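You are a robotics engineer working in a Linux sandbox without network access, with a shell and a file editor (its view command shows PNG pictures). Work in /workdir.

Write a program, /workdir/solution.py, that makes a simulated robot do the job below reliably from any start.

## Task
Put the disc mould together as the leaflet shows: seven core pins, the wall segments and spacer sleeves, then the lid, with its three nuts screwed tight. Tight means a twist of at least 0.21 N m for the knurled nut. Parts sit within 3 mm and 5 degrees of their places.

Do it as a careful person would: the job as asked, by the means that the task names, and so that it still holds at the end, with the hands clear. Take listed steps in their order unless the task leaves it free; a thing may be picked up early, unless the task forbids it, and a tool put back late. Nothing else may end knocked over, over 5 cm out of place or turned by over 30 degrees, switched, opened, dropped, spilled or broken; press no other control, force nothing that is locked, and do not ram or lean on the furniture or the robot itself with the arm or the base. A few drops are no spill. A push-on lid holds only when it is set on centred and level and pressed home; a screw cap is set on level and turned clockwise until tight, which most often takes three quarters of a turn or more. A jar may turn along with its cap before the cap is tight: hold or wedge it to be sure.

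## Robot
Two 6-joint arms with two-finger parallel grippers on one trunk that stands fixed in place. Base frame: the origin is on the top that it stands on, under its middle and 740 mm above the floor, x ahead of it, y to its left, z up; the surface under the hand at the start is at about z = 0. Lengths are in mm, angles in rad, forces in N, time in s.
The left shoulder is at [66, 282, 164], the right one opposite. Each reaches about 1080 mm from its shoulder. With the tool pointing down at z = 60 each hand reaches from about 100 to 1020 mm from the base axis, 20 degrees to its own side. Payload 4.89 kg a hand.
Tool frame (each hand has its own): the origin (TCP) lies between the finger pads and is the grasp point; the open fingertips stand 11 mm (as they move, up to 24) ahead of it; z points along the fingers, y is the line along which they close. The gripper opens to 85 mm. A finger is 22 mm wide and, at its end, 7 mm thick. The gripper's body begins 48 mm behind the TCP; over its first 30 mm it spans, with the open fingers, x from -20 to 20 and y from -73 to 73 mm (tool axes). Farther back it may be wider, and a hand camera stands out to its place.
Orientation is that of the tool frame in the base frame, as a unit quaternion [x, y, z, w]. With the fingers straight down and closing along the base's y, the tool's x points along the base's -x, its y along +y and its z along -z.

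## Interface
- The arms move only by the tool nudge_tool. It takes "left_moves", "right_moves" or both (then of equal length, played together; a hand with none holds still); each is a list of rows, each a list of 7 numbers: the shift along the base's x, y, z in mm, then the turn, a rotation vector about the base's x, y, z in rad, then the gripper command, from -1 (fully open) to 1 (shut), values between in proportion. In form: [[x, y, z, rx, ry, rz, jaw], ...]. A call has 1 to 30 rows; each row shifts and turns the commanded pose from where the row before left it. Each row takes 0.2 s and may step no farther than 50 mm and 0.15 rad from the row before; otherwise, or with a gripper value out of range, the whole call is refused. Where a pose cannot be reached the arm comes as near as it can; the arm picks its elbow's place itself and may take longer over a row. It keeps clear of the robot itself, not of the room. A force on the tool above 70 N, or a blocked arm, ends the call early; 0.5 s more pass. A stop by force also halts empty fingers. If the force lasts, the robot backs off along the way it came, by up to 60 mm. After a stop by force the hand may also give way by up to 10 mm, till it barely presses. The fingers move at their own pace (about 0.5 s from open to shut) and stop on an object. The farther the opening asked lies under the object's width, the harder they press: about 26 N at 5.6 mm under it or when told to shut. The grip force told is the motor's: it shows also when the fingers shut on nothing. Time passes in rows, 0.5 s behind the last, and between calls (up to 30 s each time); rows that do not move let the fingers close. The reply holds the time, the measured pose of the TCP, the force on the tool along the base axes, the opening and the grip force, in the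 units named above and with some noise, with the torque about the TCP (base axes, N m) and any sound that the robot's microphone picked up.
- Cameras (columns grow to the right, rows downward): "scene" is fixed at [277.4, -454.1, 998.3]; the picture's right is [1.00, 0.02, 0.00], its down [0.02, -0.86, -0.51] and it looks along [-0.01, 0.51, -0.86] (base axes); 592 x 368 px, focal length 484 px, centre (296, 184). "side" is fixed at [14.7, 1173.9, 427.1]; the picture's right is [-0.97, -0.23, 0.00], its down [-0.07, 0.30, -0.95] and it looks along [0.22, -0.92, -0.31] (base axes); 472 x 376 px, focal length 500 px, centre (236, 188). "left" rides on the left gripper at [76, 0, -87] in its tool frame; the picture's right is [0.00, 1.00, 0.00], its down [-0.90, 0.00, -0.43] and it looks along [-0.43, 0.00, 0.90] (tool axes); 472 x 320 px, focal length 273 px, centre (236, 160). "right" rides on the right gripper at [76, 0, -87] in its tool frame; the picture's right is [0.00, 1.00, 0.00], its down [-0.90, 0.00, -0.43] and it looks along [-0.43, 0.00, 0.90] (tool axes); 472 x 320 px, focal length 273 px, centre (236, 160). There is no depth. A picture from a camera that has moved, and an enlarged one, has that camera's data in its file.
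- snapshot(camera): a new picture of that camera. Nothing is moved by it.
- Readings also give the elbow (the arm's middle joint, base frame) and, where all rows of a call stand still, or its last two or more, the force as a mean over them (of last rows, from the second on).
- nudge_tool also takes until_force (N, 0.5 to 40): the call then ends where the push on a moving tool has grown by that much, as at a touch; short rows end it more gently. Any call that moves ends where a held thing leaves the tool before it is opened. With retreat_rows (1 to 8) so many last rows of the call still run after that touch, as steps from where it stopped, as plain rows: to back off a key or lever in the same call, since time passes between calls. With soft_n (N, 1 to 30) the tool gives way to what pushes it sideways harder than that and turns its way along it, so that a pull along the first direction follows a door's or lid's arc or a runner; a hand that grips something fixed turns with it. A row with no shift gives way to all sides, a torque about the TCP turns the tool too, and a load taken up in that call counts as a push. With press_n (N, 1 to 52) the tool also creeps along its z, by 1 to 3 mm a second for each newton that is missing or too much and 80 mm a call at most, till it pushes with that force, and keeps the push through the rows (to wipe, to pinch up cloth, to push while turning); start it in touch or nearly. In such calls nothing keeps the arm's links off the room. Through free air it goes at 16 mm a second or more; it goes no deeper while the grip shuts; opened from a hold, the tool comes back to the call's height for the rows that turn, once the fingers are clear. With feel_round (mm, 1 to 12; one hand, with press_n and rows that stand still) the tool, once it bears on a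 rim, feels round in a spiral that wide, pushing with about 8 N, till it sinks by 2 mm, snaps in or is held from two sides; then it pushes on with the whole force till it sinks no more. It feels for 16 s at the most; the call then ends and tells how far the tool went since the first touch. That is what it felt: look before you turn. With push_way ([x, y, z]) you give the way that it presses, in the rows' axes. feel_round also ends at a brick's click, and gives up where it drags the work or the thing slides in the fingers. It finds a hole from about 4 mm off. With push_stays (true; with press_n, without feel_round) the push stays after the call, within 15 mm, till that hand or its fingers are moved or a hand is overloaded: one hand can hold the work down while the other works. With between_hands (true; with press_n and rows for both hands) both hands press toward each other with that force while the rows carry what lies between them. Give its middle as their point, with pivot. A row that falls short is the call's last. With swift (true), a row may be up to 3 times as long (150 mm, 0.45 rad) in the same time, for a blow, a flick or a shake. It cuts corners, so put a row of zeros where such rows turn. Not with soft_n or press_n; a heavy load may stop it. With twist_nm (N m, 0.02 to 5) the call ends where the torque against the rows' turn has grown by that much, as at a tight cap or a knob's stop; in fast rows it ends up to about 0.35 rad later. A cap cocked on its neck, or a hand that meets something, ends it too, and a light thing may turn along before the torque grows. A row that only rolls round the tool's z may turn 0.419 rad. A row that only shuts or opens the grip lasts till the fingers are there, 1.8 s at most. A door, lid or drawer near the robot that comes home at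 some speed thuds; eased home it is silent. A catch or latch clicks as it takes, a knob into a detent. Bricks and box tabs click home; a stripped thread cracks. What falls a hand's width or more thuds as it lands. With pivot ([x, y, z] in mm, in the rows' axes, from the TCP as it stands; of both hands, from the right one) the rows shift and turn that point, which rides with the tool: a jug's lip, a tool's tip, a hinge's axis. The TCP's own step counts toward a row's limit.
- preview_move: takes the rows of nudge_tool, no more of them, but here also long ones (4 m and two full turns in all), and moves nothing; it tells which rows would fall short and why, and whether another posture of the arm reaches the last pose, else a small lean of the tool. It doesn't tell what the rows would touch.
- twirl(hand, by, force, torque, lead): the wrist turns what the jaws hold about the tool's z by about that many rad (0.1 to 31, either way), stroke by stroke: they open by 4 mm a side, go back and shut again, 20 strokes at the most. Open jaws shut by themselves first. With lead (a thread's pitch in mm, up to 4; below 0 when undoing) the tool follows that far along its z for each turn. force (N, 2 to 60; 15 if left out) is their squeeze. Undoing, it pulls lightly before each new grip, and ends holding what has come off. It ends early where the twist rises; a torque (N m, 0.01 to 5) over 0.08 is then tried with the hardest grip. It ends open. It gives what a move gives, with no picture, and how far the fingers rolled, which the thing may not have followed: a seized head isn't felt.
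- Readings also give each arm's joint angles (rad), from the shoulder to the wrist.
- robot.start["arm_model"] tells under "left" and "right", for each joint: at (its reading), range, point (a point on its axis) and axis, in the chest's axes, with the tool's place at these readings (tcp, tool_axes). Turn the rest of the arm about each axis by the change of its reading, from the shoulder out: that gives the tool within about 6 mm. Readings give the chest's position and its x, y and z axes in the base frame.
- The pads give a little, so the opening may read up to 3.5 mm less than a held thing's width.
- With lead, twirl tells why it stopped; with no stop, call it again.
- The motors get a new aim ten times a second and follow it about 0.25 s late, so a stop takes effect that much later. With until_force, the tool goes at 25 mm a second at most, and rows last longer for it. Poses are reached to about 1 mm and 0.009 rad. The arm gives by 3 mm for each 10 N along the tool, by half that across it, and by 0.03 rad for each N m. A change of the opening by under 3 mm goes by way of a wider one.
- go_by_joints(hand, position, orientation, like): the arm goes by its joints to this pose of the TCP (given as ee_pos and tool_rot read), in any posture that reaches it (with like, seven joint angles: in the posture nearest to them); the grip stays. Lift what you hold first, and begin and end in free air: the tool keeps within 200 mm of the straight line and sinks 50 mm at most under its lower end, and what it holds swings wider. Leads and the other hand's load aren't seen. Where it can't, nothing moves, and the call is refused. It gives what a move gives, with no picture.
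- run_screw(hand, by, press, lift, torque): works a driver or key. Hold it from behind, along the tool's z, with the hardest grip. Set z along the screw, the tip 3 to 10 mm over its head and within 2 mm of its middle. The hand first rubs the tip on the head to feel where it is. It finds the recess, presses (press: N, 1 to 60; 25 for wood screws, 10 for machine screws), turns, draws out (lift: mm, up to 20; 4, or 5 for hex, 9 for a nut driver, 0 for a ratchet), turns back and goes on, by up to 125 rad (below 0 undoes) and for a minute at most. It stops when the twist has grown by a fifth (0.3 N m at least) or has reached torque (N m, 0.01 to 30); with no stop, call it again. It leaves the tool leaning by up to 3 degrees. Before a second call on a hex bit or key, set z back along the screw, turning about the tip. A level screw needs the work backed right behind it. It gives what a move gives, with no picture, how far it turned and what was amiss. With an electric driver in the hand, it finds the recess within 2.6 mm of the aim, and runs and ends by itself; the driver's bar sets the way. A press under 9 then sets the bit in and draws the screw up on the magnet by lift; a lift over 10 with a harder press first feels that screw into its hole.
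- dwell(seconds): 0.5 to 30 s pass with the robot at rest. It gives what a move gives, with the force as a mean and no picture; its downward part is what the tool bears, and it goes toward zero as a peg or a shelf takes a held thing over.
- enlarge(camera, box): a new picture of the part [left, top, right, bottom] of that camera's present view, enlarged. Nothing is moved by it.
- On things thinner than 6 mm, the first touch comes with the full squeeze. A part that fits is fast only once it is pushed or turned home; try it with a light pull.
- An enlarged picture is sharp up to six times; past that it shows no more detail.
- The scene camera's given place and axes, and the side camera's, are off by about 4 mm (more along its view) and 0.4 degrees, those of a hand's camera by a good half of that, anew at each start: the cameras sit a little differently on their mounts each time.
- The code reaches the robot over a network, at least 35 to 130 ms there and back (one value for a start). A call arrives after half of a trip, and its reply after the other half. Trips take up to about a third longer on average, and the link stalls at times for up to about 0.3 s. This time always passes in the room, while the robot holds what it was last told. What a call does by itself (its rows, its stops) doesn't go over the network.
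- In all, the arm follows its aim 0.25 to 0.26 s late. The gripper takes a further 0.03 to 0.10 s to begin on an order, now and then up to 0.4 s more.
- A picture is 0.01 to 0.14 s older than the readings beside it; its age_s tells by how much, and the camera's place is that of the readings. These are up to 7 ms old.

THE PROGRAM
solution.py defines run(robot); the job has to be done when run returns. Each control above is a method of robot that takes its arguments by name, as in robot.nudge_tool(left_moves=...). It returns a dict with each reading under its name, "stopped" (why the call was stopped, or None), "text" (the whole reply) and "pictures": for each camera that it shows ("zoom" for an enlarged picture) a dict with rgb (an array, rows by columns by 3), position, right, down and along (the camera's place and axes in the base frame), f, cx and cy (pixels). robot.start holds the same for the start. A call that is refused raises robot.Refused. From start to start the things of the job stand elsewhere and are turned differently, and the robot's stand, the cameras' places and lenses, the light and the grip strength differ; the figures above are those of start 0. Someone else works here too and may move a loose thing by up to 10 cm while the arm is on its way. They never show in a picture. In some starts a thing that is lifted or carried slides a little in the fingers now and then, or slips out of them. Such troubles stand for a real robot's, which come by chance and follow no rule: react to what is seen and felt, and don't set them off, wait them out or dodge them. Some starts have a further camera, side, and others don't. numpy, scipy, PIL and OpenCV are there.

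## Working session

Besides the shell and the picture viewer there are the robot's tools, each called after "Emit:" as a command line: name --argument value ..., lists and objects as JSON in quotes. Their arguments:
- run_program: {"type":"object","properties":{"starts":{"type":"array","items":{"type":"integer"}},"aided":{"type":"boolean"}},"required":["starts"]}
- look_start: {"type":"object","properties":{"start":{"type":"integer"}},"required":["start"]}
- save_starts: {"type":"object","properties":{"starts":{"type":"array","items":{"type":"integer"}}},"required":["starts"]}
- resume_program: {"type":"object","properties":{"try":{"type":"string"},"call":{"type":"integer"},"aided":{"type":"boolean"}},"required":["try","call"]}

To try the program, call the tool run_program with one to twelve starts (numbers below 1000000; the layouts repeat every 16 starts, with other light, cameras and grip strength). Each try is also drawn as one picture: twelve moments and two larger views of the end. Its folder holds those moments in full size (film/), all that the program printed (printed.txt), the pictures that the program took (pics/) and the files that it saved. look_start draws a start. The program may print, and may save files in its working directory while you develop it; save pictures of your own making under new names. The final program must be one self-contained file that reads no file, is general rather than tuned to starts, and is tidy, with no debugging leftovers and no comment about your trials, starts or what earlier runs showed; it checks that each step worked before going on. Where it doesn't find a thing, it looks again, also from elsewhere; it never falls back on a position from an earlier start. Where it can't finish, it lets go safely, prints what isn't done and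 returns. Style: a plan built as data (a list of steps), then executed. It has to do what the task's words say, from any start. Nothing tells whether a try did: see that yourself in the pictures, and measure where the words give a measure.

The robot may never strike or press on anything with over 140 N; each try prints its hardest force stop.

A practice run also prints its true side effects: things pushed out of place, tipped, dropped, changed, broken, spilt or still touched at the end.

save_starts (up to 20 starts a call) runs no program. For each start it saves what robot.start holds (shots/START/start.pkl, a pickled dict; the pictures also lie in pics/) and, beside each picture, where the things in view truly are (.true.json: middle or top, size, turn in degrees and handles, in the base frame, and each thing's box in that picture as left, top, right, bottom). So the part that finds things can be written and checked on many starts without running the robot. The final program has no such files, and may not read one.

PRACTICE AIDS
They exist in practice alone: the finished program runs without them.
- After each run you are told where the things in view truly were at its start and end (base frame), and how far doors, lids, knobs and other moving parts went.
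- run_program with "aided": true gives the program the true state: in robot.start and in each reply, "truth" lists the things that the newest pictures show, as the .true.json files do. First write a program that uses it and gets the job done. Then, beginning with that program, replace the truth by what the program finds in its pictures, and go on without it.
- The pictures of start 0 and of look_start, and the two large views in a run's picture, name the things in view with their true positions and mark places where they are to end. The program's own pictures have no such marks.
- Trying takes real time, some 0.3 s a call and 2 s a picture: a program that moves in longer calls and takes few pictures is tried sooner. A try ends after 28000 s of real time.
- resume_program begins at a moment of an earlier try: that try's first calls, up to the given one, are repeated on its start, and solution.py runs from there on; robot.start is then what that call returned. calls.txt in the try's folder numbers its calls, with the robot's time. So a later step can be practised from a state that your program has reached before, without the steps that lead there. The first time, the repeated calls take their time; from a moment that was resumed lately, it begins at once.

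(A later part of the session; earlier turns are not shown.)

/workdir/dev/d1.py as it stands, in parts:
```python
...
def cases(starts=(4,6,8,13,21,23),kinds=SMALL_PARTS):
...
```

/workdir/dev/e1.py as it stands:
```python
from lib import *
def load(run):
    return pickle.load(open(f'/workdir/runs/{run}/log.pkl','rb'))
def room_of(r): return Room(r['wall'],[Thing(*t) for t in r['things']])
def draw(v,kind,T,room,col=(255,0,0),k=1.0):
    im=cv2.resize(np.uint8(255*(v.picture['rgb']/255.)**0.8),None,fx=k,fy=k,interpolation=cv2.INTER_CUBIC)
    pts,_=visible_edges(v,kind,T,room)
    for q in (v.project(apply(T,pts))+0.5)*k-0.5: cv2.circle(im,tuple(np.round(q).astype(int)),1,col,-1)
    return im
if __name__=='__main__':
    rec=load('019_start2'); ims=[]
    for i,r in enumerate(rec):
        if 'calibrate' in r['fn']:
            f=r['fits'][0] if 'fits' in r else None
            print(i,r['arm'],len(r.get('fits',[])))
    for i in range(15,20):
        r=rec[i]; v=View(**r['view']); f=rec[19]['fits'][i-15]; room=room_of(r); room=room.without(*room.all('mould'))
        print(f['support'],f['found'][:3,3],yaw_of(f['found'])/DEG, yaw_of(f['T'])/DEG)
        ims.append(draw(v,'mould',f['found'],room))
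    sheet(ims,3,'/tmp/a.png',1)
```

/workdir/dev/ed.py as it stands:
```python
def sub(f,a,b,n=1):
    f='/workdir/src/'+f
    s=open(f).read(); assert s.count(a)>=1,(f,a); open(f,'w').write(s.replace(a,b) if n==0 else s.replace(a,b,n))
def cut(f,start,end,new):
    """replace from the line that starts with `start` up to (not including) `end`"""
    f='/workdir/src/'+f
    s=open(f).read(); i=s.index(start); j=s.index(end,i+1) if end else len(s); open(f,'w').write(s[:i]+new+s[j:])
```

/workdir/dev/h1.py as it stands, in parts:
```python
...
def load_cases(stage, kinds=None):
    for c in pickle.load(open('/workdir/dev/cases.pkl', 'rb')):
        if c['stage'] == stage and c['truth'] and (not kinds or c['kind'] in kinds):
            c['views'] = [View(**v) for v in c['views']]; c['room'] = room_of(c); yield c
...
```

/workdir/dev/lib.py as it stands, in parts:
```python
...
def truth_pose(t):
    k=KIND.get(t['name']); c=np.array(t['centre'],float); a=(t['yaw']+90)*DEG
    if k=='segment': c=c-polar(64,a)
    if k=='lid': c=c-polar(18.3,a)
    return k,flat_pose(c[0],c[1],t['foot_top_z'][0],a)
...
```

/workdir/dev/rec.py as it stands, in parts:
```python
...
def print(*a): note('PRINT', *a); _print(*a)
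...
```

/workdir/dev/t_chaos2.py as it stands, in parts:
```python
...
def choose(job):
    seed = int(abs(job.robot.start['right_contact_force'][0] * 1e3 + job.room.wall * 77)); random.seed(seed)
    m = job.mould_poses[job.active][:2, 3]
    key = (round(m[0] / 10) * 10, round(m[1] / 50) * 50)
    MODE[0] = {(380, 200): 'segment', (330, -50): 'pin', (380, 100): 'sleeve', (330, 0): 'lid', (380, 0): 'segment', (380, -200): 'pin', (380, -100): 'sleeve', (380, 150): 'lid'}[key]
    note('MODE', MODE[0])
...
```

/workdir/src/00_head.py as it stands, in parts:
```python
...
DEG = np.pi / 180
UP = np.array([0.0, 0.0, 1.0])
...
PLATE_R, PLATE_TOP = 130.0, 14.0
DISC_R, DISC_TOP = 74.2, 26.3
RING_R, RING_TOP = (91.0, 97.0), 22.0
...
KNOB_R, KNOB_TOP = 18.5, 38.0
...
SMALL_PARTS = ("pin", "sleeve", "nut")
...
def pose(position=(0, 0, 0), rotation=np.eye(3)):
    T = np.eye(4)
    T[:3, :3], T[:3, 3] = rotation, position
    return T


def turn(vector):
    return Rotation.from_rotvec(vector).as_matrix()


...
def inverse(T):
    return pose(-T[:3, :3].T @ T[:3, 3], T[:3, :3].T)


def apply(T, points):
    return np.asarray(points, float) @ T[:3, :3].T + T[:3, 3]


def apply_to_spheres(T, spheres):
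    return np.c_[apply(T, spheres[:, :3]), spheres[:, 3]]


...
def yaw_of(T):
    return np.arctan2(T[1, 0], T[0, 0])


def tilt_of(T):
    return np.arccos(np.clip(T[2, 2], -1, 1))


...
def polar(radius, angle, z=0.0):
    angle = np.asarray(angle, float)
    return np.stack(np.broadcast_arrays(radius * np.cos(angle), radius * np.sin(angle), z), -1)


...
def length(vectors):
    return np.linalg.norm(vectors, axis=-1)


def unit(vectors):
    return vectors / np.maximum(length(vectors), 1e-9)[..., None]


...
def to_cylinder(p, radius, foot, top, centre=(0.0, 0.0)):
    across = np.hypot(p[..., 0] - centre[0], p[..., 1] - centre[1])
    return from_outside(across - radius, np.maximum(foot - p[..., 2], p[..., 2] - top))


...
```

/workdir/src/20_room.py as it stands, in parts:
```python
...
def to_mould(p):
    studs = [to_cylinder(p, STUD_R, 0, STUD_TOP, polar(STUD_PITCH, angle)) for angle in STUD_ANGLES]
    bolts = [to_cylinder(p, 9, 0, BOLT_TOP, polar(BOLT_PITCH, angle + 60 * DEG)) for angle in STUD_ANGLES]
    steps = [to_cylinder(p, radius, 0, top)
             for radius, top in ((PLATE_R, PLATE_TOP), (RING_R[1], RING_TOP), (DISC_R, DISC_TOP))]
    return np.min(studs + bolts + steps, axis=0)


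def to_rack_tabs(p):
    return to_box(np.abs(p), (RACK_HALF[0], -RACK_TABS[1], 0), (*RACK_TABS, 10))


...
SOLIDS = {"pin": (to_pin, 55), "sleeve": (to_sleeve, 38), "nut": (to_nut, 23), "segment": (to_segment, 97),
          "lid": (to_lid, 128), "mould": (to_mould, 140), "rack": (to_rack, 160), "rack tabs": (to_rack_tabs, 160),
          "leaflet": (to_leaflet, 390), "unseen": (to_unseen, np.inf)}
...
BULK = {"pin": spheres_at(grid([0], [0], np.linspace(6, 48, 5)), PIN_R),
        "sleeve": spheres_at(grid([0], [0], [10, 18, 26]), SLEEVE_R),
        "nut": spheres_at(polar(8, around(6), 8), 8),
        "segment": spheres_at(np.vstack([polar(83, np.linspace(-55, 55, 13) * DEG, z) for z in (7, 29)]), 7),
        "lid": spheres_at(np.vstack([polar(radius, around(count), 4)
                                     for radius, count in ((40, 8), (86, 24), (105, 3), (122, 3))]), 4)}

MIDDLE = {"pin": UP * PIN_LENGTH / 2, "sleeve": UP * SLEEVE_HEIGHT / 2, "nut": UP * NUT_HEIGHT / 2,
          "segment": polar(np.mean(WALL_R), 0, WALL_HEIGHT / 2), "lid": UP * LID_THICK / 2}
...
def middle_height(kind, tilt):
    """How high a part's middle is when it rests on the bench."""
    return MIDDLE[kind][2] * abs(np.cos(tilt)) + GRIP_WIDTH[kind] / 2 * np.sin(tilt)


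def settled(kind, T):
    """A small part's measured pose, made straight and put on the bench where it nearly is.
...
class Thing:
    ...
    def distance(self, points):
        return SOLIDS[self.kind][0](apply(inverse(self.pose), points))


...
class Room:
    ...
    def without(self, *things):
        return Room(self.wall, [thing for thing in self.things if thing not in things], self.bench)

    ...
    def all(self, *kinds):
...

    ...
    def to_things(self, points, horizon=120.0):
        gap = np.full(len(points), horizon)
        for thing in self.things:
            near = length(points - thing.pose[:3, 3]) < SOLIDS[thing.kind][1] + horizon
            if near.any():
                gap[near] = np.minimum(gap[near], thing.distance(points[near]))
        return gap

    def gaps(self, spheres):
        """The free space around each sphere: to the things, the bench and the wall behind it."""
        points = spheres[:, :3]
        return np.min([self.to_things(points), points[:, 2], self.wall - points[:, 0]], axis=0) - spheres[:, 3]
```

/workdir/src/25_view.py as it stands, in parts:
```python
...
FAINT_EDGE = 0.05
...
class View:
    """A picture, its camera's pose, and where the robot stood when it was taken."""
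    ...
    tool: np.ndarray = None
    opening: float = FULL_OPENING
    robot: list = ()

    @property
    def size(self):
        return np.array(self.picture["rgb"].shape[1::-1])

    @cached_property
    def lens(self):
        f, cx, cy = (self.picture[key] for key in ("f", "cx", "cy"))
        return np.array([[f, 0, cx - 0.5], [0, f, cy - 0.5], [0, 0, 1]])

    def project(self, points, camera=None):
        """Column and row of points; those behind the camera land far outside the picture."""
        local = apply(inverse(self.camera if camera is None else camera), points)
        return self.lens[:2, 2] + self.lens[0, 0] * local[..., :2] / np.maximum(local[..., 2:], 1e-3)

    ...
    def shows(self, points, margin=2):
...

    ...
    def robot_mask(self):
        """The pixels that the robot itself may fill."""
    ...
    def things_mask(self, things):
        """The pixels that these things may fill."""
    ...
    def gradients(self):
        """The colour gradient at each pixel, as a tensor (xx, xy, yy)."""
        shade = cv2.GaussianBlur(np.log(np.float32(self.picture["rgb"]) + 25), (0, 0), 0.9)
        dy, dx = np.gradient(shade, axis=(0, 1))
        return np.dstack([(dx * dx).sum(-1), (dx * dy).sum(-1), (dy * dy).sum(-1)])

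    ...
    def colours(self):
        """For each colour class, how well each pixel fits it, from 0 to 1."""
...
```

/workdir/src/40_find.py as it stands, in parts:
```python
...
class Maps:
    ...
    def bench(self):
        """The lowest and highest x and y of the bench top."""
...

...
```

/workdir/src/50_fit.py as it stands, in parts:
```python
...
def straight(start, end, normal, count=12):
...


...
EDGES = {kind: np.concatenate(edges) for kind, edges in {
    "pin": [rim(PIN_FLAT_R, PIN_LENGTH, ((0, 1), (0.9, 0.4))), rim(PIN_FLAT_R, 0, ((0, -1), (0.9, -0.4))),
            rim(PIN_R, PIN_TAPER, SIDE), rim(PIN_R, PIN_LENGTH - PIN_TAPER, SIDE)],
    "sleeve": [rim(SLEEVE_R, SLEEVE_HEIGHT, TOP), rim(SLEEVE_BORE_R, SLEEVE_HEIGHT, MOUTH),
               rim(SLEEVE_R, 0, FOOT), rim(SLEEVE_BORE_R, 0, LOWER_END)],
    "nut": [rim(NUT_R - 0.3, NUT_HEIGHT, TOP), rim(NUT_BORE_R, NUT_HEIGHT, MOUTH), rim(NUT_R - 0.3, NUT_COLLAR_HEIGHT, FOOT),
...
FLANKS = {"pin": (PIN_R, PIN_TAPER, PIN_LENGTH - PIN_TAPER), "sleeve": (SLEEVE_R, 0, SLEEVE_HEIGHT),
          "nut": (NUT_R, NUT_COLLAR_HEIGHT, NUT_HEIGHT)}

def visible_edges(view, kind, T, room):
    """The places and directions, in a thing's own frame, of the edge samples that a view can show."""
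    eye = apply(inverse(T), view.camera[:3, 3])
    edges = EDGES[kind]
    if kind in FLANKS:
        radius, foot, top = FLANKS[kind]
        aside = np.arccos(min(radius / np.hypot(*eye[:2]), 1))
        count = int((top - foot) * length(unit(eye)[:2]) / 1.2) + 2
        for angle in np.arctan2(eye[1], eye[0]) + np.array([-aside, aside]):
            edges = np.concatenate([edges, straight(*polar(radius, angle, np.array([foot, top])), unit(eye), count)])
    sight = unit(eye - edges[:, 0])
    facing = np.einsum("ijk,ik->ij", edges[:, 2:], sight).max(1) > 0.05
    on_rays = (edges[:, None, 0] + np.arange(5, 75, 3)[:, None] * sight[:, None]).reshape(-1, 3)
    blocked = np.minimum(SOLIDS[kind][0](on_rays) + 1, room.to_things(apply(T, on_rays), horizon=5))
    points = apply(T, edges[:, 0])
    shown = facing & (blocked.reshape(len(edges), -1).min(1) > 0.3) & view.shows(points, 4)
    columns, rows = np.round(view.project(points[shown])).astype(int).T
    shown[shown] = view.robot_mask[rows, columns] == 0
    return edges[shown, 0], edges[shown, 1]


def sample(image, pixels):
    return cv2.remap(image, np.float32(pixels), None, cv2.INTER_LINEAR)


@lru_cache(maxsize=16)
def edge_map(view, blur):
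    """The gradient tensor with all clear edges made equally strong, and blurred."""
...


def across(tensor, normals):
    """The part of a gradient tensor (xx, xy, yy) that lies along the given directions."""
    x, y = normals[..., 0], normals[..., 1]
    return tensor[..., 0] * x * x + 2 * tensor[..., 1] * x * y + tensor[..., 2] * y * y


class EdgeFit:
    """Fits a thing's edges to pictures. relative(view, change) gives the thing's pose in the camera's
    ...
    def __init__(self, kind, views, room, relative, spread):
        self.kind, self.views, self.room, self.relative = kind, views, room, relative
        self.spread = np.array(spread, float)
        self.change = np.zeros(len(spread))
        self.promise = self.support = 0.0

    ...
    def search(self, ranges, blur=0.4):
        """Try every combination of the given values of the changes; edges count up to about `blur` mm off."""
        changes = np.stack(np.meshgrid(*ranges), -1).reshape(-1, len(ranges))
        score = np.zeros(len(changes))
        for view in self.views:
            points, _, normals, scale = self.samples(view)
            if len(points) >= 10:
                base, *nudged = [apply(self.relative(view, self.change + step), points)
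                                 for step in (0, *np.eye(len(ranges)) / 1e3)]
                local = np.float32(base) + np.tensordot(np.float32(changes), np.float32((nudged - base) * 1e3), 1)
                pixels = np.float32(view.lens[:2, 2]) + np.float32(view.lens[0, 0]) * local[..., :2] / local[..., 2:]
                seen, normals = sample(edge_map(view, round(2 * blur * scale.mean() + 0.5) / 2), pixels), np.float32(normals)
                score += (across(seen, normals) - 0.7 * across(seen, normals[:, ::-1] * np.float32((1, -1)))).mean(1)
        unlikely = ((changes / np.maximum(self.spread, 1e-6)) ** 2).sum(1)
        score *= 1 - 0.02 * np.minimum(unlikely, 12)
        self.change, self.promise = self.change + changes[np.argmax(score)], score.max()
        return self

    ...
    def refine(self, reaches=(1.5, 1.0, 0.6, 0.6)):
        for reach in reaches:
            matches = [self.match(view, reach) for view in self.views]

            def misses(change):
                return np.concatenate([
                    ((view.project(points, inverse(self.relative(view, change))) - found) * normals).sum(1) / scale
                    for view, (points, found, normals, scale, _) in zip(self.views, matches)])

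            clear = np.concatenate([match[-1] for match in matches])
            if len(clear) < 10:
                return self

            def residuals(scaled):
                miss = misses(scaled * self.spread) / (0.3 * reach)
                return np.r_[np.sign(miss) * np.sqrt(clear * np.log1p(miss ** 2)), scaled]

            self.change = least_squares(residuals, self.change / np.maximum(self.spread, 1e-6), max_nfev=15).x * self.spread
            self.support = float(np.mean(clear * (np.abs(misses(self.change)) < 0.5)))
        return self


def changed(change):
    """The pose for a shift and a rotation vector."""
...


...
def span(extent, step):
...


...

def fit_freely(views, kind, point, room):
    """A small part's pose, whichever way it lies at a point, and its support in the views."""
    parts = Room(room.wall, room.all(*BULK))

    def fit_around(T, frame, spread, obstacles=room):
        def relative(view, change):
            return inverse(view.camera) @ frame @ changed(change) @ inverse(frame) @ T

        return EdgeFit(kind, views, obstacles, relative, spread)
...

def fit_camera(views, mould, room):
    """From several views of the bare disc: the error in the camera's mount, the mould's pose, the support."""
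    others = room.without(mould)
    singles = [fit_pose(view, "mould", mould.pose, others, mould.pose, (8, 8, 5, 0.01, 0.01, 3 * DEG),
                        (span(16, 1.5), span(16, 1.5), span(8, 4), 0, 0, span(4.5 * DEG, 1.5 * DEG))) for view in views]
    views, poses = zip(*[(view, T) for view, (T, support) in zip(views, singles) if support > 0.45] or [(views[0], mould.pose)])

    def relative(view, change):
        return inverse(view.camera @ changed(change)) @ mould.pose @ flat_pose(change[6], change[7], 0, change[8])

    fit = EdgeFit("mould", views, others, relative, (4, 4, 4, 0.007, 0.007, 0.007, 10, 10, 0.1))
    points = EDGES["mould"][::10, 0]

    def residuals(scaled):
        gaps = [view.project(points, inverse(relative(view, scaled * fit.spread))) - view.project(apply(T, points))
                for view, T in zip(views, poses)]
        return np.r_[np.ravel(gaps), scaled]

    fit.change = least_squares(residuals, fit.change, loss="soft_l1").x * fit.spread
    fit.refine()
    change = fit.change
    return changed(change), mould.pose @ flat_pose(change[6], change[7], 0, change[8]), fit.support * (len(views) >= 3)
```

```bash
cd /workdir/dev; cp -r ../src ../old/src_v2; python - <<'E'
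from ed import *
# ---- pictures
cut('25_view.py','        """The colour gradient at each pixel','    @cached_property\n    def colours','''        """The colour gradient at each pixel, as a tensor (xx, xy, yy). Green against grey counts extra,
        since a shiny part mirrors the bench's brightness."""
        shade = np.log(np.float32(self.picture["rgb"]) + 25)
        tint = cv2.GaussianBlur(shade @ np.float32([-1.5, 3, -1.5]), (0, 0), 1.5)
        dy, dx = np.gradient(np.dstack([cv2.GaussianBlur(shade, (0, 0), 0.9), tint]), axis=(0, 1))
        return np.dstack([(dx * dx).sum(-1), (dx * dy).sum(-1), (dy * dy).sum(-1)])

    @cached_property
    def edges(self):
        """The gradient tensor with all clear edges made equally strong."""
        return self.gradients / (self.gradients[..., :1] + self.gradients[..., 2:] + FAINT_EDGE ** 2)

''')
# ---- room
cut('20_room.py','    steps = [to_cylinder(p, radius, 0, top)','def to_rack_tabs','''    ring = np.maximum(to_cylinder(p, RING_R[1], 0, RING_TOP), RING_R[0] - np.hypot(p[..., 0], p[..., 1]))
    return np.min([*studs, *bolts, ring, to_cylinder(p, PLATE_R, 0, PLATE_TOP), to_cylinder(p, DISC_R, 0, DISC_TOP)], axis=0)


''')
sub('20_room.py','((40, 8), (86, 24)','((55, 10), (86, 24)')
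# ---- fit
cut('50_fit.py','def visible_edges','def sample(','''def facing_edges(kind, eye):
    """The places and directions of the edge samples that a thing turns toward a point in its own frame."""
    edges = EDGES[kind]
    if kind in FLANKS:
        radius, foot, top = FLANKS[kind]
        aside = np.arccos(min(radius / np.hypot(*eye[:2]), 1))
        count = int((top - foot) * length(unit(eye)[:2]) / 1.2) + 2
        for angle in np.arctan2(eye[1], eye[0]) + np.array([-aside, aside]):
            edges = np.concatenate([edges, straight(*polar(radius, angle, np.array([foot, top])), unit(eye), count)])
    facing = np.einsum("ijk,ik->ij", edges[:, 2:], unit(eye - edges[:, 0])).max(1) > 0.05
    return edges[facing & (SOLIDS[kind][0](toward(edges[:, 0], eye)).min(1) > -0.7), :2]


def toward(points, eye):
    """For each point, a row of points on the first stretch of its line of sight."""
    return points[:, None] + np.arange(5, 75, 3)[:, None] * unit(eye - points)[:, None]


def visible_edges(view, kind, T, room):
    """The places and directions, in a thing's own frame, of the edge samples that a view can show."""
    edges = facing_edges(kind, apply(inverse(T), view.camera[:3, 3]))
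    points = apply(T, edges[:, 0])
    shown = (room.to_things(toward(points, view.camera[:3, 3]), horizon=5).min(1) > 0.3) & view.shows(points, 4)
    columns, rows = np.round(view.project(points[shown])).astype(int).T
    shown[shown] = view.robot_mask[rows, columns] == 0
    return edges[shown, 0], edges[shown, 1]


''')
cut('50_fit.py','@lru_cache(maxsize=16)','def across(','')
sub('50_fit.py','''                seen, normals = sample(edge_map(view, round(2 * blur * scale.mean() + 0.5) / 2), pixels), np.float32(normals)
''','''                seen = sample(cv2.GaussianBlur(view.edges, (0, 0), blur * scale.mean() + 0.25), pixels)
                normals = np.float32(normals)
''')
sub('20_room.py','gap = np.full(len(points), horizon)','gap = np.full(points.shape[:-1], float(horizon))')
sub('20_room.py','''        points = spheres[:, :3]
        return np.min([self.to_things(points), points[:, 2], self.wall - points[:, 0]], axis=0) - spheres[:, 3]''','''        points = spheres[..., :3]
        return np.min([self.to_things(points, horizon), points[..., 2], self.wall - points[..., 0]], axis=0) - spheres[..., 3]''')
sub('20_room.py','def gaps(self, spheres):','def gaps(self, spheres, horizon=120.0):')
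sub('50_fit.py','self.promise = self.support = 0.0','self.support = 0.0')
sub('50_fit.py','self.change, self.promise = self.change + changes[np.argmax(score)], score.max()','self.change = self.change + changes[np.argmax(score)]')
sub('50_fit.py','''            clear = np.concatenate([match[-1] for match in matches])
''','''            scales, clear = (np.concatenate([match[i] for match in matches]) for i in (3, 4))
''')
sub('50_fit.py','(np.abs(misses(self.change)) < 0.5)','(np.abs(misses(self.change)) < np.maximum(0.5, 0.8 / scales))')
cut('50_fit.py','def fit_freely','def fit_camera','')
open('../src/55_hunt.py','w').write('''

# ---------------------------------------------------------------- finding a part that may lie any way

GUESSES = 500000
# For small and large parts: the radius searched, how far off a first guess may be, the camera's distance.
HUNT_SIZES = {True: (55.0, 1.5, 220.0), False: (160.0, 4.0, 380.0)}


@lru_cache(maxsize=None)
def outline(kind, count):
    """Some edge samples of a part about its middle, as columns; then the same a little farther along the edges."""
    edges = facing_edges(kind, np.array([150.0 * (kind in SMALL_PARTS), 0, 200]))
    places, directions = edges[np.arange(count) * len(edges) // count].swapaxes(0, 1)
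    return np.float32(np.vstack([places, places + 0.2 * directions]) - MIDDLE[kind]).T


class Hunt:
    """Looks for a part in several views: many guesses at its middle and axes climb toward the edges seen."""

    def __init__(self, views, kind, room):
        self.views, self.kind, self.room = views, kind, room
        self.small = kind in SMALL_PARTS
        self.scope, self.coarse, _ = HUNT_SIZES[self.small]
        self.parts = Room(room.wall, room.all(*BULK))
        self.new_edges = [view.edges * (1 - (view.robot_mask | view.things_mask(self.parts.things)))[..., None] for view in views]
        self.dice = np.random.default_rng(0)

    def match(self, view, edges, middles, axes, count):
        """How well each guess's outline lies along the edges in one view."""
        to_camera = np.float32(inverse(view.camera))
        middles, axes = np.float32(apply(to_camera, middles)), to_camera[:3, :3] @ np.float32(axes)
        if self.small:  # a round part always shows the camera the same side
            z = axes[..., 2] * -np.sign((axes[..., 2] * middles).sum(1, keepdims=True))
            y = unit(np.cross(middles, z))
            axes = np.stack([np.cross(y, z), y, z], -1)
        x, y, z = (axes[:, i] @ outline(self.kind, count) + middles[:, i:i + 1] for i in range(3))
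        f, cx, cy = np.float32(view.lens[[0, 0, 1], [0, 2, 2]])
        u, v = f * x / np.maximum(z, 1) + cx, f * y / np.maximum(z, 1) + cy
        xx, xy, yy = np.moveaxis(cv2.remap(edges, u[:, :count], v[:, :count], cv2.INTER_LINEAR), -1, 0)
        du, dv = u[:, count:] - u[:, :count], v[:, count:] - v[:, :count]
        stretch = np.sqrt(du * du + dv * dv + 1e-12)
        aligned = ((yy - xx) * (du * du - dv * dv) - 4 * xy * du * dv) / stretch
        return (0.85 * aligned + 0.15 * (xx + yy) * stretch).sum(1) / stretch.sum(1)

    def score(self, middles, axes, blur, count):
        total = np.zeros(len(middles))
        for view, edges in zip(self.views, self.new_edges):
            scale = view.lens[0, 0] / length(middles.mean(0) - view.camera[:3, 3])
            edges = cv2.GaussianBlur(edges, (0, 0), max(blur * scale, 0.6))
            for batch in (slice(i, i + 4000) for i in range(0, len(middles), 4000)):
                total[batch] += self.match(view, edges, middles[batch], axes[batch], count)
        return total / len(self.views)

    def possible(self, middles, axes, slack):
        """Which guesses rest on something and are clear of the rest. A small part may also
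        stand on a stud or in a hole, or lean in one."""
        bulk = BULK[self.kind]
        points = (bulk[:, :3] - MIDDLE[self.kind]) @ axes.swapaxes(1, 2) + middles[:, None]
        spheres = np.dstack([points, np.broadcast_to(bulk[:, 3], points.shape[:2])])
        to_parts, to_rest = (np.sort(room.gaps(spheres, 35)) for room in (self.parts, self.room.without(*self.parts.things)))
        upright = self.small & (np.abs(axes[:, 2, 2]) > 0.9)
        rests = np.minimum(to_parts[:, 0], to_rest[:, 0]) < slack + 2 * self.coarse
        return rests & (to_parts[:, 0] > -slack) & (upright | (to_rest[:, 1] > -slack))

    def lowest(self, axes):
        """The height of the middle where the part rests on the bench."""
        return middle_height(self.kind, np.arccos(np.clip(axes[:, 2, 2], -1, 1))) if self.small else MIDDLE[self.kind][2]

    def scatter(self, point):
        """First guesses: a small part mostly stands or lies, a large one is about level."""
        tilt, bearing, heading, spin, radius, height = self.dice.random((6, GUESSES))
        if self.small:
            tilt = np.choose(self.dice.integers(4, size=GUESSES), [0, np.pi / 2, np.pi / 2, np.arccos(tilt)])
        else:
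            tilt = 30 * DEG * tilt ** 2
        axes = turn(polar(tilt, 2 * np.pi * heading)) @ turn(np.outer(2 * np.pi * spin, UP))
        middles = point * (1, 1, 0) + polar(self.scope * np.sqrt(radius), 2 * np.pi * bearing, 20)
        borne = self.room.to_things(middles, SOLIDS[self.kind][1]) < 0.8 * SOLIDS[self.kind][1]
        middles[:, 2] = self.lowest(axes) + borne * np.maximum(95 * height - 25, 0)
        return middles, axes

    def climb(self, middles, axes, step):
        """Move each guess to the best of some poses about a step from it; give them with their scores."""
        shape = (len(middles), min(30000 // len(middles), 200), 6)
        moves = self.dice.normal(size=shape) * self.dice.choice([0, 0.4, 1, 2.5], shape) * step
        moves[:, 0] = 0
        middles, axes = (np.repeat(guesses, shape[1], 0) for guesses in (middles, axes))
        shifts, turns = np.hsplit(moves.reshape(-1, 6), 2)
        middles, axes = middles + shifts, turn(turns * 2 / SOLIDS[self.kind][1]) @ axes
        middles[:, 2] = np.maximum(middles[:, 2], self.lowest(axes))
        scores = self.score(middles, axes, 0.6 * step, 80)
        best = scores.reshape(shape[:2]).argmax(1) + shape[1] * np.arange(shape[0])
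        return middles[best], axes[best], scores[best]

    def thin_out(self, middles, axes, scores, slack, apart, count):
        """The best possible guesses, no two of them alike."""
        order = np.argsort(-scores)[:12000]
        order = order[self.possible(middles[order], axes[order], slack)]
        marks = np.c_[middles / apart, axes[..., 2 if self.small else 0] * 20 / apart][order]
        order = order[np.sort(np.unique(np.round(marks), axis=0, return_index=True)[1])[:count]]
        return middles[order], axes[order], scores[order]

    def polish(self, T):
        """Fit a guess closely; give the pose and its support."""
        def fit_around(T, frame, spread, ranges):
            def moved(change):
                return frame @ changed(change) @ inverse(frame) @ T

            fit = EdgeFit(self.kind, self.views, self.room, lambda view, change: inverse(view.camera) @ moved(change), spread)
            fit.search(ranges).refine(np.array([1, 0.7, 0.7, 0.55]) * self.coarse)
            return moved(fit.change), fit.support

        tips = span(5 * DEG * self.small, 2.5 * DEG)
        T, support = fit_around(T, T @ pose(MIDDLE[self.kind]), (20, 20, 40, 0.2, 0.2, 0.2 * (not self.small)),
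                                (span(2, 1), span(2, 1), span(6, 1), tips, tips, 0))
        if self.small:
            T = settled(self.kind, T)
            middle = apply(T, MIDDLE[self.kind])
            if middle[2] < middle_height(self.kind, tilt_of(T)) + 1:
                # It lies on the bench: fit it there, so that its shadow cannot draw it down.
                return fit_around(T, pose(middle), (5, 5, 0, 0, 0, 0.2), (span(4, 1), span(4, 1), 0, 0, 0, span(4 * DEG, 2 * DEG)))
        return T, support

    def best(self, point):
        """The likeliest pose near a point, and how well the views bear it out."""
        middles, axes = self.scatter(point)
        scores = self.score(middles, axes, self.coarse, 28)
        middles, axes, scores = self.thin_out(middles, axes, scores, 3 + 2 * self.coarse, 3, 1500)
        for step, count in zip(np.geomspace(1.5 * self.coarse, 0.4, 10), np.geomspace(1000, 8, 10)):
            if len(middles):
                middles, axes, scores = self.thin_out(*self.climb(middles, axes, step), 3 + step, 25 / count ** 0.25, round(count))
        found = [(None, 0.0)]
        for (middle, frame, score), flip in product(zip(middles, axes, scores), (0, np.pi)[:1 + (self.kind == "nut")]):
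            T, support = self.polish(pose(middle, frame @ turn((flip, 0, 0))) @ pose(-MIDDLE[self.kind]))
            if self.possible(apply(T, [MIDDLE[self.kind]]), T[None, :3, :3], 3)[0]:
                found.append((T, (support + score) / 2))
        return max(found, key=lambda option: option[1])
''')
E
cat > h3.py <<'E'
from e1 import *
def load_cases(stage, kinds):
    for c in pickle.load(open('/workdir/dev/cases.pkl', 'rb')):
        if c['stage'] == stage and c['kind'] in kinds:
            c['views'] = [View(**v) for v in c['views']]; c['room'] = room_of(c); yield c
if __name__ == '__main__':
    half = int(sys.argv[1]); kinds=sys.argv[2].split(',')
    for n, c in enumerate(load_cases('close' if kinds[0] in SMALL_PARTS else 'wide', kinds)):
        dist = min([length((t[0] - c['near'])[:2]) for t in c['truth']]+[999])
        if n % 2 != half or (dist > 70 and n % 5 and kinds[0] in SMALL_PARTS) or len(c['views'])<2: continue
        t0 = time.time(); T,s = Hunt(c['views'], c['kind'], c['room']).best(c['near']); k=c['kind']
        t=min(c['truth'],key=lambda t:length(Thing(k,T).middle-t[0]),default=None) if T is not None else None
        e=length(Thing(k,T).middle-t[0]) if t else 99
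        extra=f" yaw{yaw_of(T)/DEG:.0f}/{t[2]['yaw']+90:.0f} mid{Thing(k,T).middle.round()}" if t and k not in SMALL_PARTS else ''
        print(k[:3],'T' if dist<(60 if k in SMALL_PARTS else 160) else 'F',f"{s:.2f}",f"e{e:.1f} t{tilt_of(T)/DEG:.0f}/{t[1]} z{t[0][2]:.0f}" if e<20 or k not in SMALL_PARTS and t else 'MISS' if dist<60 else '',f"{c['run'][1:].replace('start','')}#{c['i']} {time.time()-t0:.0f}s"+extra,flush=True)
E
export OMP_NUM_THREADS=1; (python h3.py 0 segment,lid > /tmp/o1 2>&1 & python h3.py 1 segment,lid > /tmp/o2 2>&1; wait); sort /tmp/o1 /tmp/o2
```

```text
lid T 0.19 e55.2 t36/6 z17 19_3#63 21s yaw-58/184 mid[ 419. -159.   69.]
lid T 0.27 e109.7 t41/0 z53 19_7#130 28s yaw-156/240 mid[486. 123.  71.]
lid T 0.56 e7.0 t21/20 z28 19_12#63 25s yaw26/29 mid[444. 282.  33.]
seg T 0.57 e108.3 t54/0 z18 19_0#60 25s yaw33/166 mid[521. 209.  38.]
seg T 0.67 e150.8 t51/0 z18 19_0#52 25s yaw17/-36 mid[483. 199.  54.]
seg T 0.67 e2.4 t2/0 z32 19_0#68 22s yaw-120/239 mid[339. 128.  33.]
seg T 0.71 e2.0 t3/0 z32 19_9#105 21s yaw-1/-1 mid[ 462. -200.   30.]
seg T 0.74 e36.7 t15/162 z34 19_10#78 22s yaw-107/73 mid[321.  82.  37.]
seg T 0.77 e1.4 t2/0 z39 19_15#45 22s yaw7/8 mid[476.  -0.  38.]
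seg T 0.77 e2.6 t6/8 z41 19_17#80 22s yaw-22/-23 mid[421. -48.  42.]
seg T 0.81 e2.4 t8/7 z35 19_5#45 19s yaw-5/-4 mid[464.  -6.  33.]
seg T 0.82 e2.1 t3/4 z43 19_10#49 21s yaw7/7 mid[458. -19.  44.]
```

```bash
cd /workdir/dev; python - <<'E'
from ed import *
sub('55_hunt.py','view.things_mask(self.parts.things)','view.things_mask(room.all(kind))')
sub('55_hunt.py','''        upright = self.small & (np.abs(axes[:, 2, 2]) > 0.9)
        rests = np.minimum(to_parts[:, 0], to_rest[:, 0]) < slack + 2 * self.coarse
        return rests & (to_parts[:, 0] > -slack) & (upright | (to_rest[:, 1] > -slack))
''','''        upright, clear = np.abs(axes[:, 2, 2]) > 0.82, to_rest[:, 1] > -slack
        rests = np.minimum(to_parts[:, 0], to_rest[:, 0]) < slack + 2 * self.coarse
        return rests & (to_parts[:, 0] > -slack) & (upright | clear if self.small else upright & clear)
''')
E
export OMP_NUM_THREADS=1; (python h3.py 0 segment,lid > /tmp/o1 2>&1 & python h3.py 1 segment,lid > /tmp/o2 2>&1; wait); sort /tmp/o1 /tmp/o2
cat > h4.py <<'E'
from h3 import *
for c in load_cases('wide',['lid','segment']):
    if (c['run'],c['i']) not in (('019_start3',63),('019_start0',52),('019_start0',60)): continue
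    k=c['kind']; t=c['truth'][0][2]; T=truth_pose(t)[1]; T[2,3]=max(t['centre'][2]-19,0)
    h=Hunt(c['views'],k,c['room']); T,s=h.polish(T); m=apply(T,[MIDDLE[k]])
    print(c['run'],c['i'],t['centre'],m,tilt_of(T)/DEG,s,h.score(m,T[None,:3,:3],.4,80))
    b=apply_to_spheres(T,BULK[k])
    print([(th.kind,(th.distance(b[:,:3])-b[:,3]).min().round(1)) for th in c['room'].things if (th.distance(b[:,:3])-b[:,3]).min()<10], c['room'].wall)
E
python h4.py
```

```text
lid T 0.23 e135.4 t2/20 z28 19_12#63 26s yaw-165/29 mid[390. 166.  60.]
lid T 0.25 e186.1 t3/6 z17 19_3#63 20s yaw27/184 mid[329. -12.  67.]
lid T 0.76 e1.0 t0/0 z53 19_7#130 28s yaw-120/240 mid[381. 101.  53.]
seg T 0.50 e12.9 t6/0 z18 19_0#60 23s yaw173/166 mid[495. 102.  28.]
seg T 0.54 e39.3 t5/0 z18 19_0#52 24s yaw-64/-36 mid[465.  26.  20.]
seg T 0.69 e1.3 t1/0 z32 19_0#68 21s yaw-121/239 mid[338. 129.  33.]
seg T 0.72 e2.1 t3/0 z32 19_9#105 21s yaw-1/-1 mid[ 462. -200.   30.]
seg T 0.75 e36.7 t15/162 z34 19_10#78 22s yaw-107/73 mid[321.  82.  37.]
seg T 0.78 e1.4 t2/0 z39 19_15#45 22s yaw7/8 mid[476.  -0.  38.]
seg T 0.82 e2.4 t8/7 z35 19_5#45 19s yaw-5/-4 mid[464.  -6.  33.]
seg T 0.84 e2.6 t6/8 z41 19_17#80 23s yaw-22/-23 mid[421. -48.  42.]
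seg T 0.87 e2.1 t3/4 z43 19_10#49 22s yaw7/7 mid[458. -19.  44.]
019_start0 52 [478.0, 64.0, 18.0] [[494.05  52.8   20.08]] 1.6271337799724666 0.7286837226409499 [0.9]
[('mould', np.float64(7.3)), ('sleeve', np.float64(-11.0))] 759.7883467603073
019_start0 60 [522.0, 99.0, 18.0] [[504.75 103.28  18.05]] 2.225743313104638 0.7123787070659144 [0.86]
[('leaflet', np.float64(-2.4)), ('sleeve', np.float64(-5.9))] 759.7883467603073
019_start3 63 [418.0, -157.0, 33.0] [[ 435.26 -153.66   15.13]] 6.185414048491997 0.7519151330436418 [0.81]
[('mould', np.float64(0.7)), ('leaflet', np.float64(-16.2)), ('segment', np.float64(6.4)), ('segment', np.float64(9.9))] 712.0128107391707
```

```bash
cd /workdir/dev; python - <<'E'
from ed import *
sub('55_hunt.py','''        self.parts = Room(room.wall, room.all(*BULK))
''','''        # A large part may have pushed loose things away as it fell.
        self.parts = Room(room.wall, [part for part in room.all(*BULK) if self.small or part.placed or part.kind == kind])
        self.fixtures = Room(room.wall, room.all("mould", "rack"))
''')
cut('55_hunt.py','    def possible','    def lowest','''    def possible(self, middles, axes, slack):
        """Which guesses are clear of known things. A large part is about level. A small one
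        rests on something, and may stand on a stud or in a hole, or lean in one."""
        bulk = BULK[self.kind]
        points = (bulk[:, :3] - MIDDLE[self.kind]) @ axes.swapaxes(1, 2) + middles[:, None]
        spheres = np.dstack([points, np.broadcast_to(bulk[:, 3], points.shape[:2])])
        to_parts, to_fixtures = (np.sort(room.gaps(spheres, 35)) for room in (self.parts, self.fixtures))
        upright, clear = np.abs(axes[:, 2, 2]) > 0.8, to_fixtures[:, 1] > -slack
        rests = np.minimum(to_parts[:, 0], to_fixtures[:, 0]) < slack + 3
        return (to_parts[:, 0] > -slack) & (rests & (upright | clear) if self.small else upright & clear)

''')
sub('55_hunt.py','''        return middles, axes

    def climb''','''        if self.kind == "lid":
            knobs = (middles + (KNOB_TOP - MIDDLE["lid"][2]) * axes[..., 2]).reshape(1000, -1, 3)
            red = sum(sample(np.float32(view.colours["red"]), view.project(knobs)) for view in self.views).ravel()
            likeliest = np.argsort(-red)[:GUESSES // 100]
            return middles[likeliest], axes[likeliest]
        return middles, axes

    def climb''')
E
export OMP_NUM_THREADS=1; (python h3.py 0 segment,lid > /tmp/o1 2>&1 & python h3.py 1 segment,lid > /tmp/o2 2>&1; wait); sort /tmp/o1 /tmp/o2
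```

```text
lid T 0.62 e7.0 t21/20 z28 19_12#63 18s yaw26/29 mid[444. 282.  33.]
lid T 0.76 e1.0 t0/0 z53 19_7#130 19s yaw-120/240 mid[381. 101.  53.]
lid T 0.79 e3.0 t6/6 z17 19_3#63 17s yaw-176/184 mid[ 435. -154.   15.]
seg T 0.69 e1.3 t1/0 z32 19_0#68 19s yaw-121/239 mid[338. 129.  33.]
seg T 0.73 e2.0 t3/0 z32 19_9#105 20s yaw-1/-1 mid[ 462. -200.   30.]
seg T 0.75 e36.7 t15/162 z34 19_10#78 20s yaw-107/73 mid[321.  82.  37.]
seg T 0.78 e1.4 t2/0 z39 19_15#45 20s yaw7/8 mid[476.  -0.  38.]
seg T 0.79 e1.2 t2/0 z18 19_0#60 21s yaw166/166 mid[505. 103.  18.]
seg T 0.82 e2.1 t2/0 z18 19_0#52 20s yaw-36/-36 mid[494.  53.  20.]
seg T 0.83 e2.4 t8/7 z35 19_5#45 19s yaw-5/-4 mid[464.  -6.  33.]
seg T 0.83 e2.7 t6/8 z41 19_17#80 19s yaw-22/-23 mid[421. -48.  42.]
seg T 0.88 e2.1 t4/4 z43 19_10#49 21s yaw7/7 mid[458. -19.  44.]
```

```bash
cd /workdir/dev; export OMP_NUM_THREADS=1; (python h3.py 0 pin > /tmp/o1 2>&1 & python h3.py 1 pin > /tmp/o2 2>&1; wait); sort /tmp/o1 /tmp/o2 | paste - -
```

```text
pin F 0.14  19_1#85 13s	pin F 0.16  19_17#36 11s
pin F 0.17  19_1#55 14s	pin F 0.27  19_9#39 13s
pin F 0.29  14_7#111 16s	pin F 0.34  14_9#165 14s
pin F 0.35  19_2#94 15s	pin F 0.72  19_9#66 13s
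pin T 0.34 MISS 19_1#105 17s	pin T 0.44 e3.1 t90/90 z6 19_2#54 14s
pin T 0.46 e1.3 t90/90 z6 19_2#60 12s	pin T 0.51 e0.7 t90/90 z6 19_2#51 15s
pin T 0.52 e0.9 t90/90 z6 19_2#113 13s	pin T 0.53 e2.0 t90/90 z32 19_9#42 14s
pin T 0.55 e0.4 t0/0 z53 19_1#39 14s	pin T 0.56 e0.6 t90/90 z26 14_2#26 33s
pin T 0.57 e1.0 t0/0 z31 19_17#60 14s	pin T 0.59 e0.4 t90/90 z6 19_9#96 10s
pin T 0.59 e0.5 t0/0 z32 15_35#42 9s	pin T 0.59 e0.8 t90/90 z6 14_2#37 32s
pin T 0.59 e0.9 t0/0 z32 19_2#32 13s	pin T 0.60 e0.6 t90/90 z32 19_9#89 13s
pin T 0.60 e0.8 t90/90 z6 14_7#37 18s	pin T 0.61 e1.0 t0/0 z32 14_9#36 12s
pin T 0.62 e0.5 t90/90 z26 14_1#36 23s	pin T 0.62 e1.0 t90/90 z32 19_1#61 14s
pin T 0.62 e1.2 t0/0 z32 14_1#26 22s	pin T 0.63 e0.3 t90/90 z6 14_10#26 25s
pin T 0.63 e0.7 t90/90 z26 14_12#37 27s	pin T 0.63 e0.9 t90/90 z6 14_5#26 24s
pin T 0.63 e1.2 t0/0 z53 19_17#41 13s	pin T 0.64 e0.8 t0/0 z32 15_35#45 9s
pin T 0.64 e1.0 t0/0 z32 14_10#38 22s	pin T 0.65 e0.6 t90/90 z26 14_9#43 14s
pin T 0.65 e0.8 t90/90 z6 15_43#38 13s	pin T 0.65 e0.9 t90/90 z6 19_17#71 15s
pin T 0.65 e1.0 t0/0 z32 14_9#26 14s	pin T 0.65 e1.0 t90/90 z26 14_3#37 21s
pin T 0.66 e0.7 t90/90 z26 14_7#26 16s	pin T 0.66 e0.8 t0/0 z32 19_0#44 12s
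pin T 0.66 e0.8 t90/90 z26 14_12#26 26s	pin T 0.67 e0.9 t0/0 z32 15_41#35 12s
pin T 0.69 e0.3 t90/90 z26 14_9#50 12s	pin T 0.69 e0.8 t90/90 z26 14_3#26 21s
pin T 0.69 e0.8 t90/90 z26 14_5#37 21s	
```

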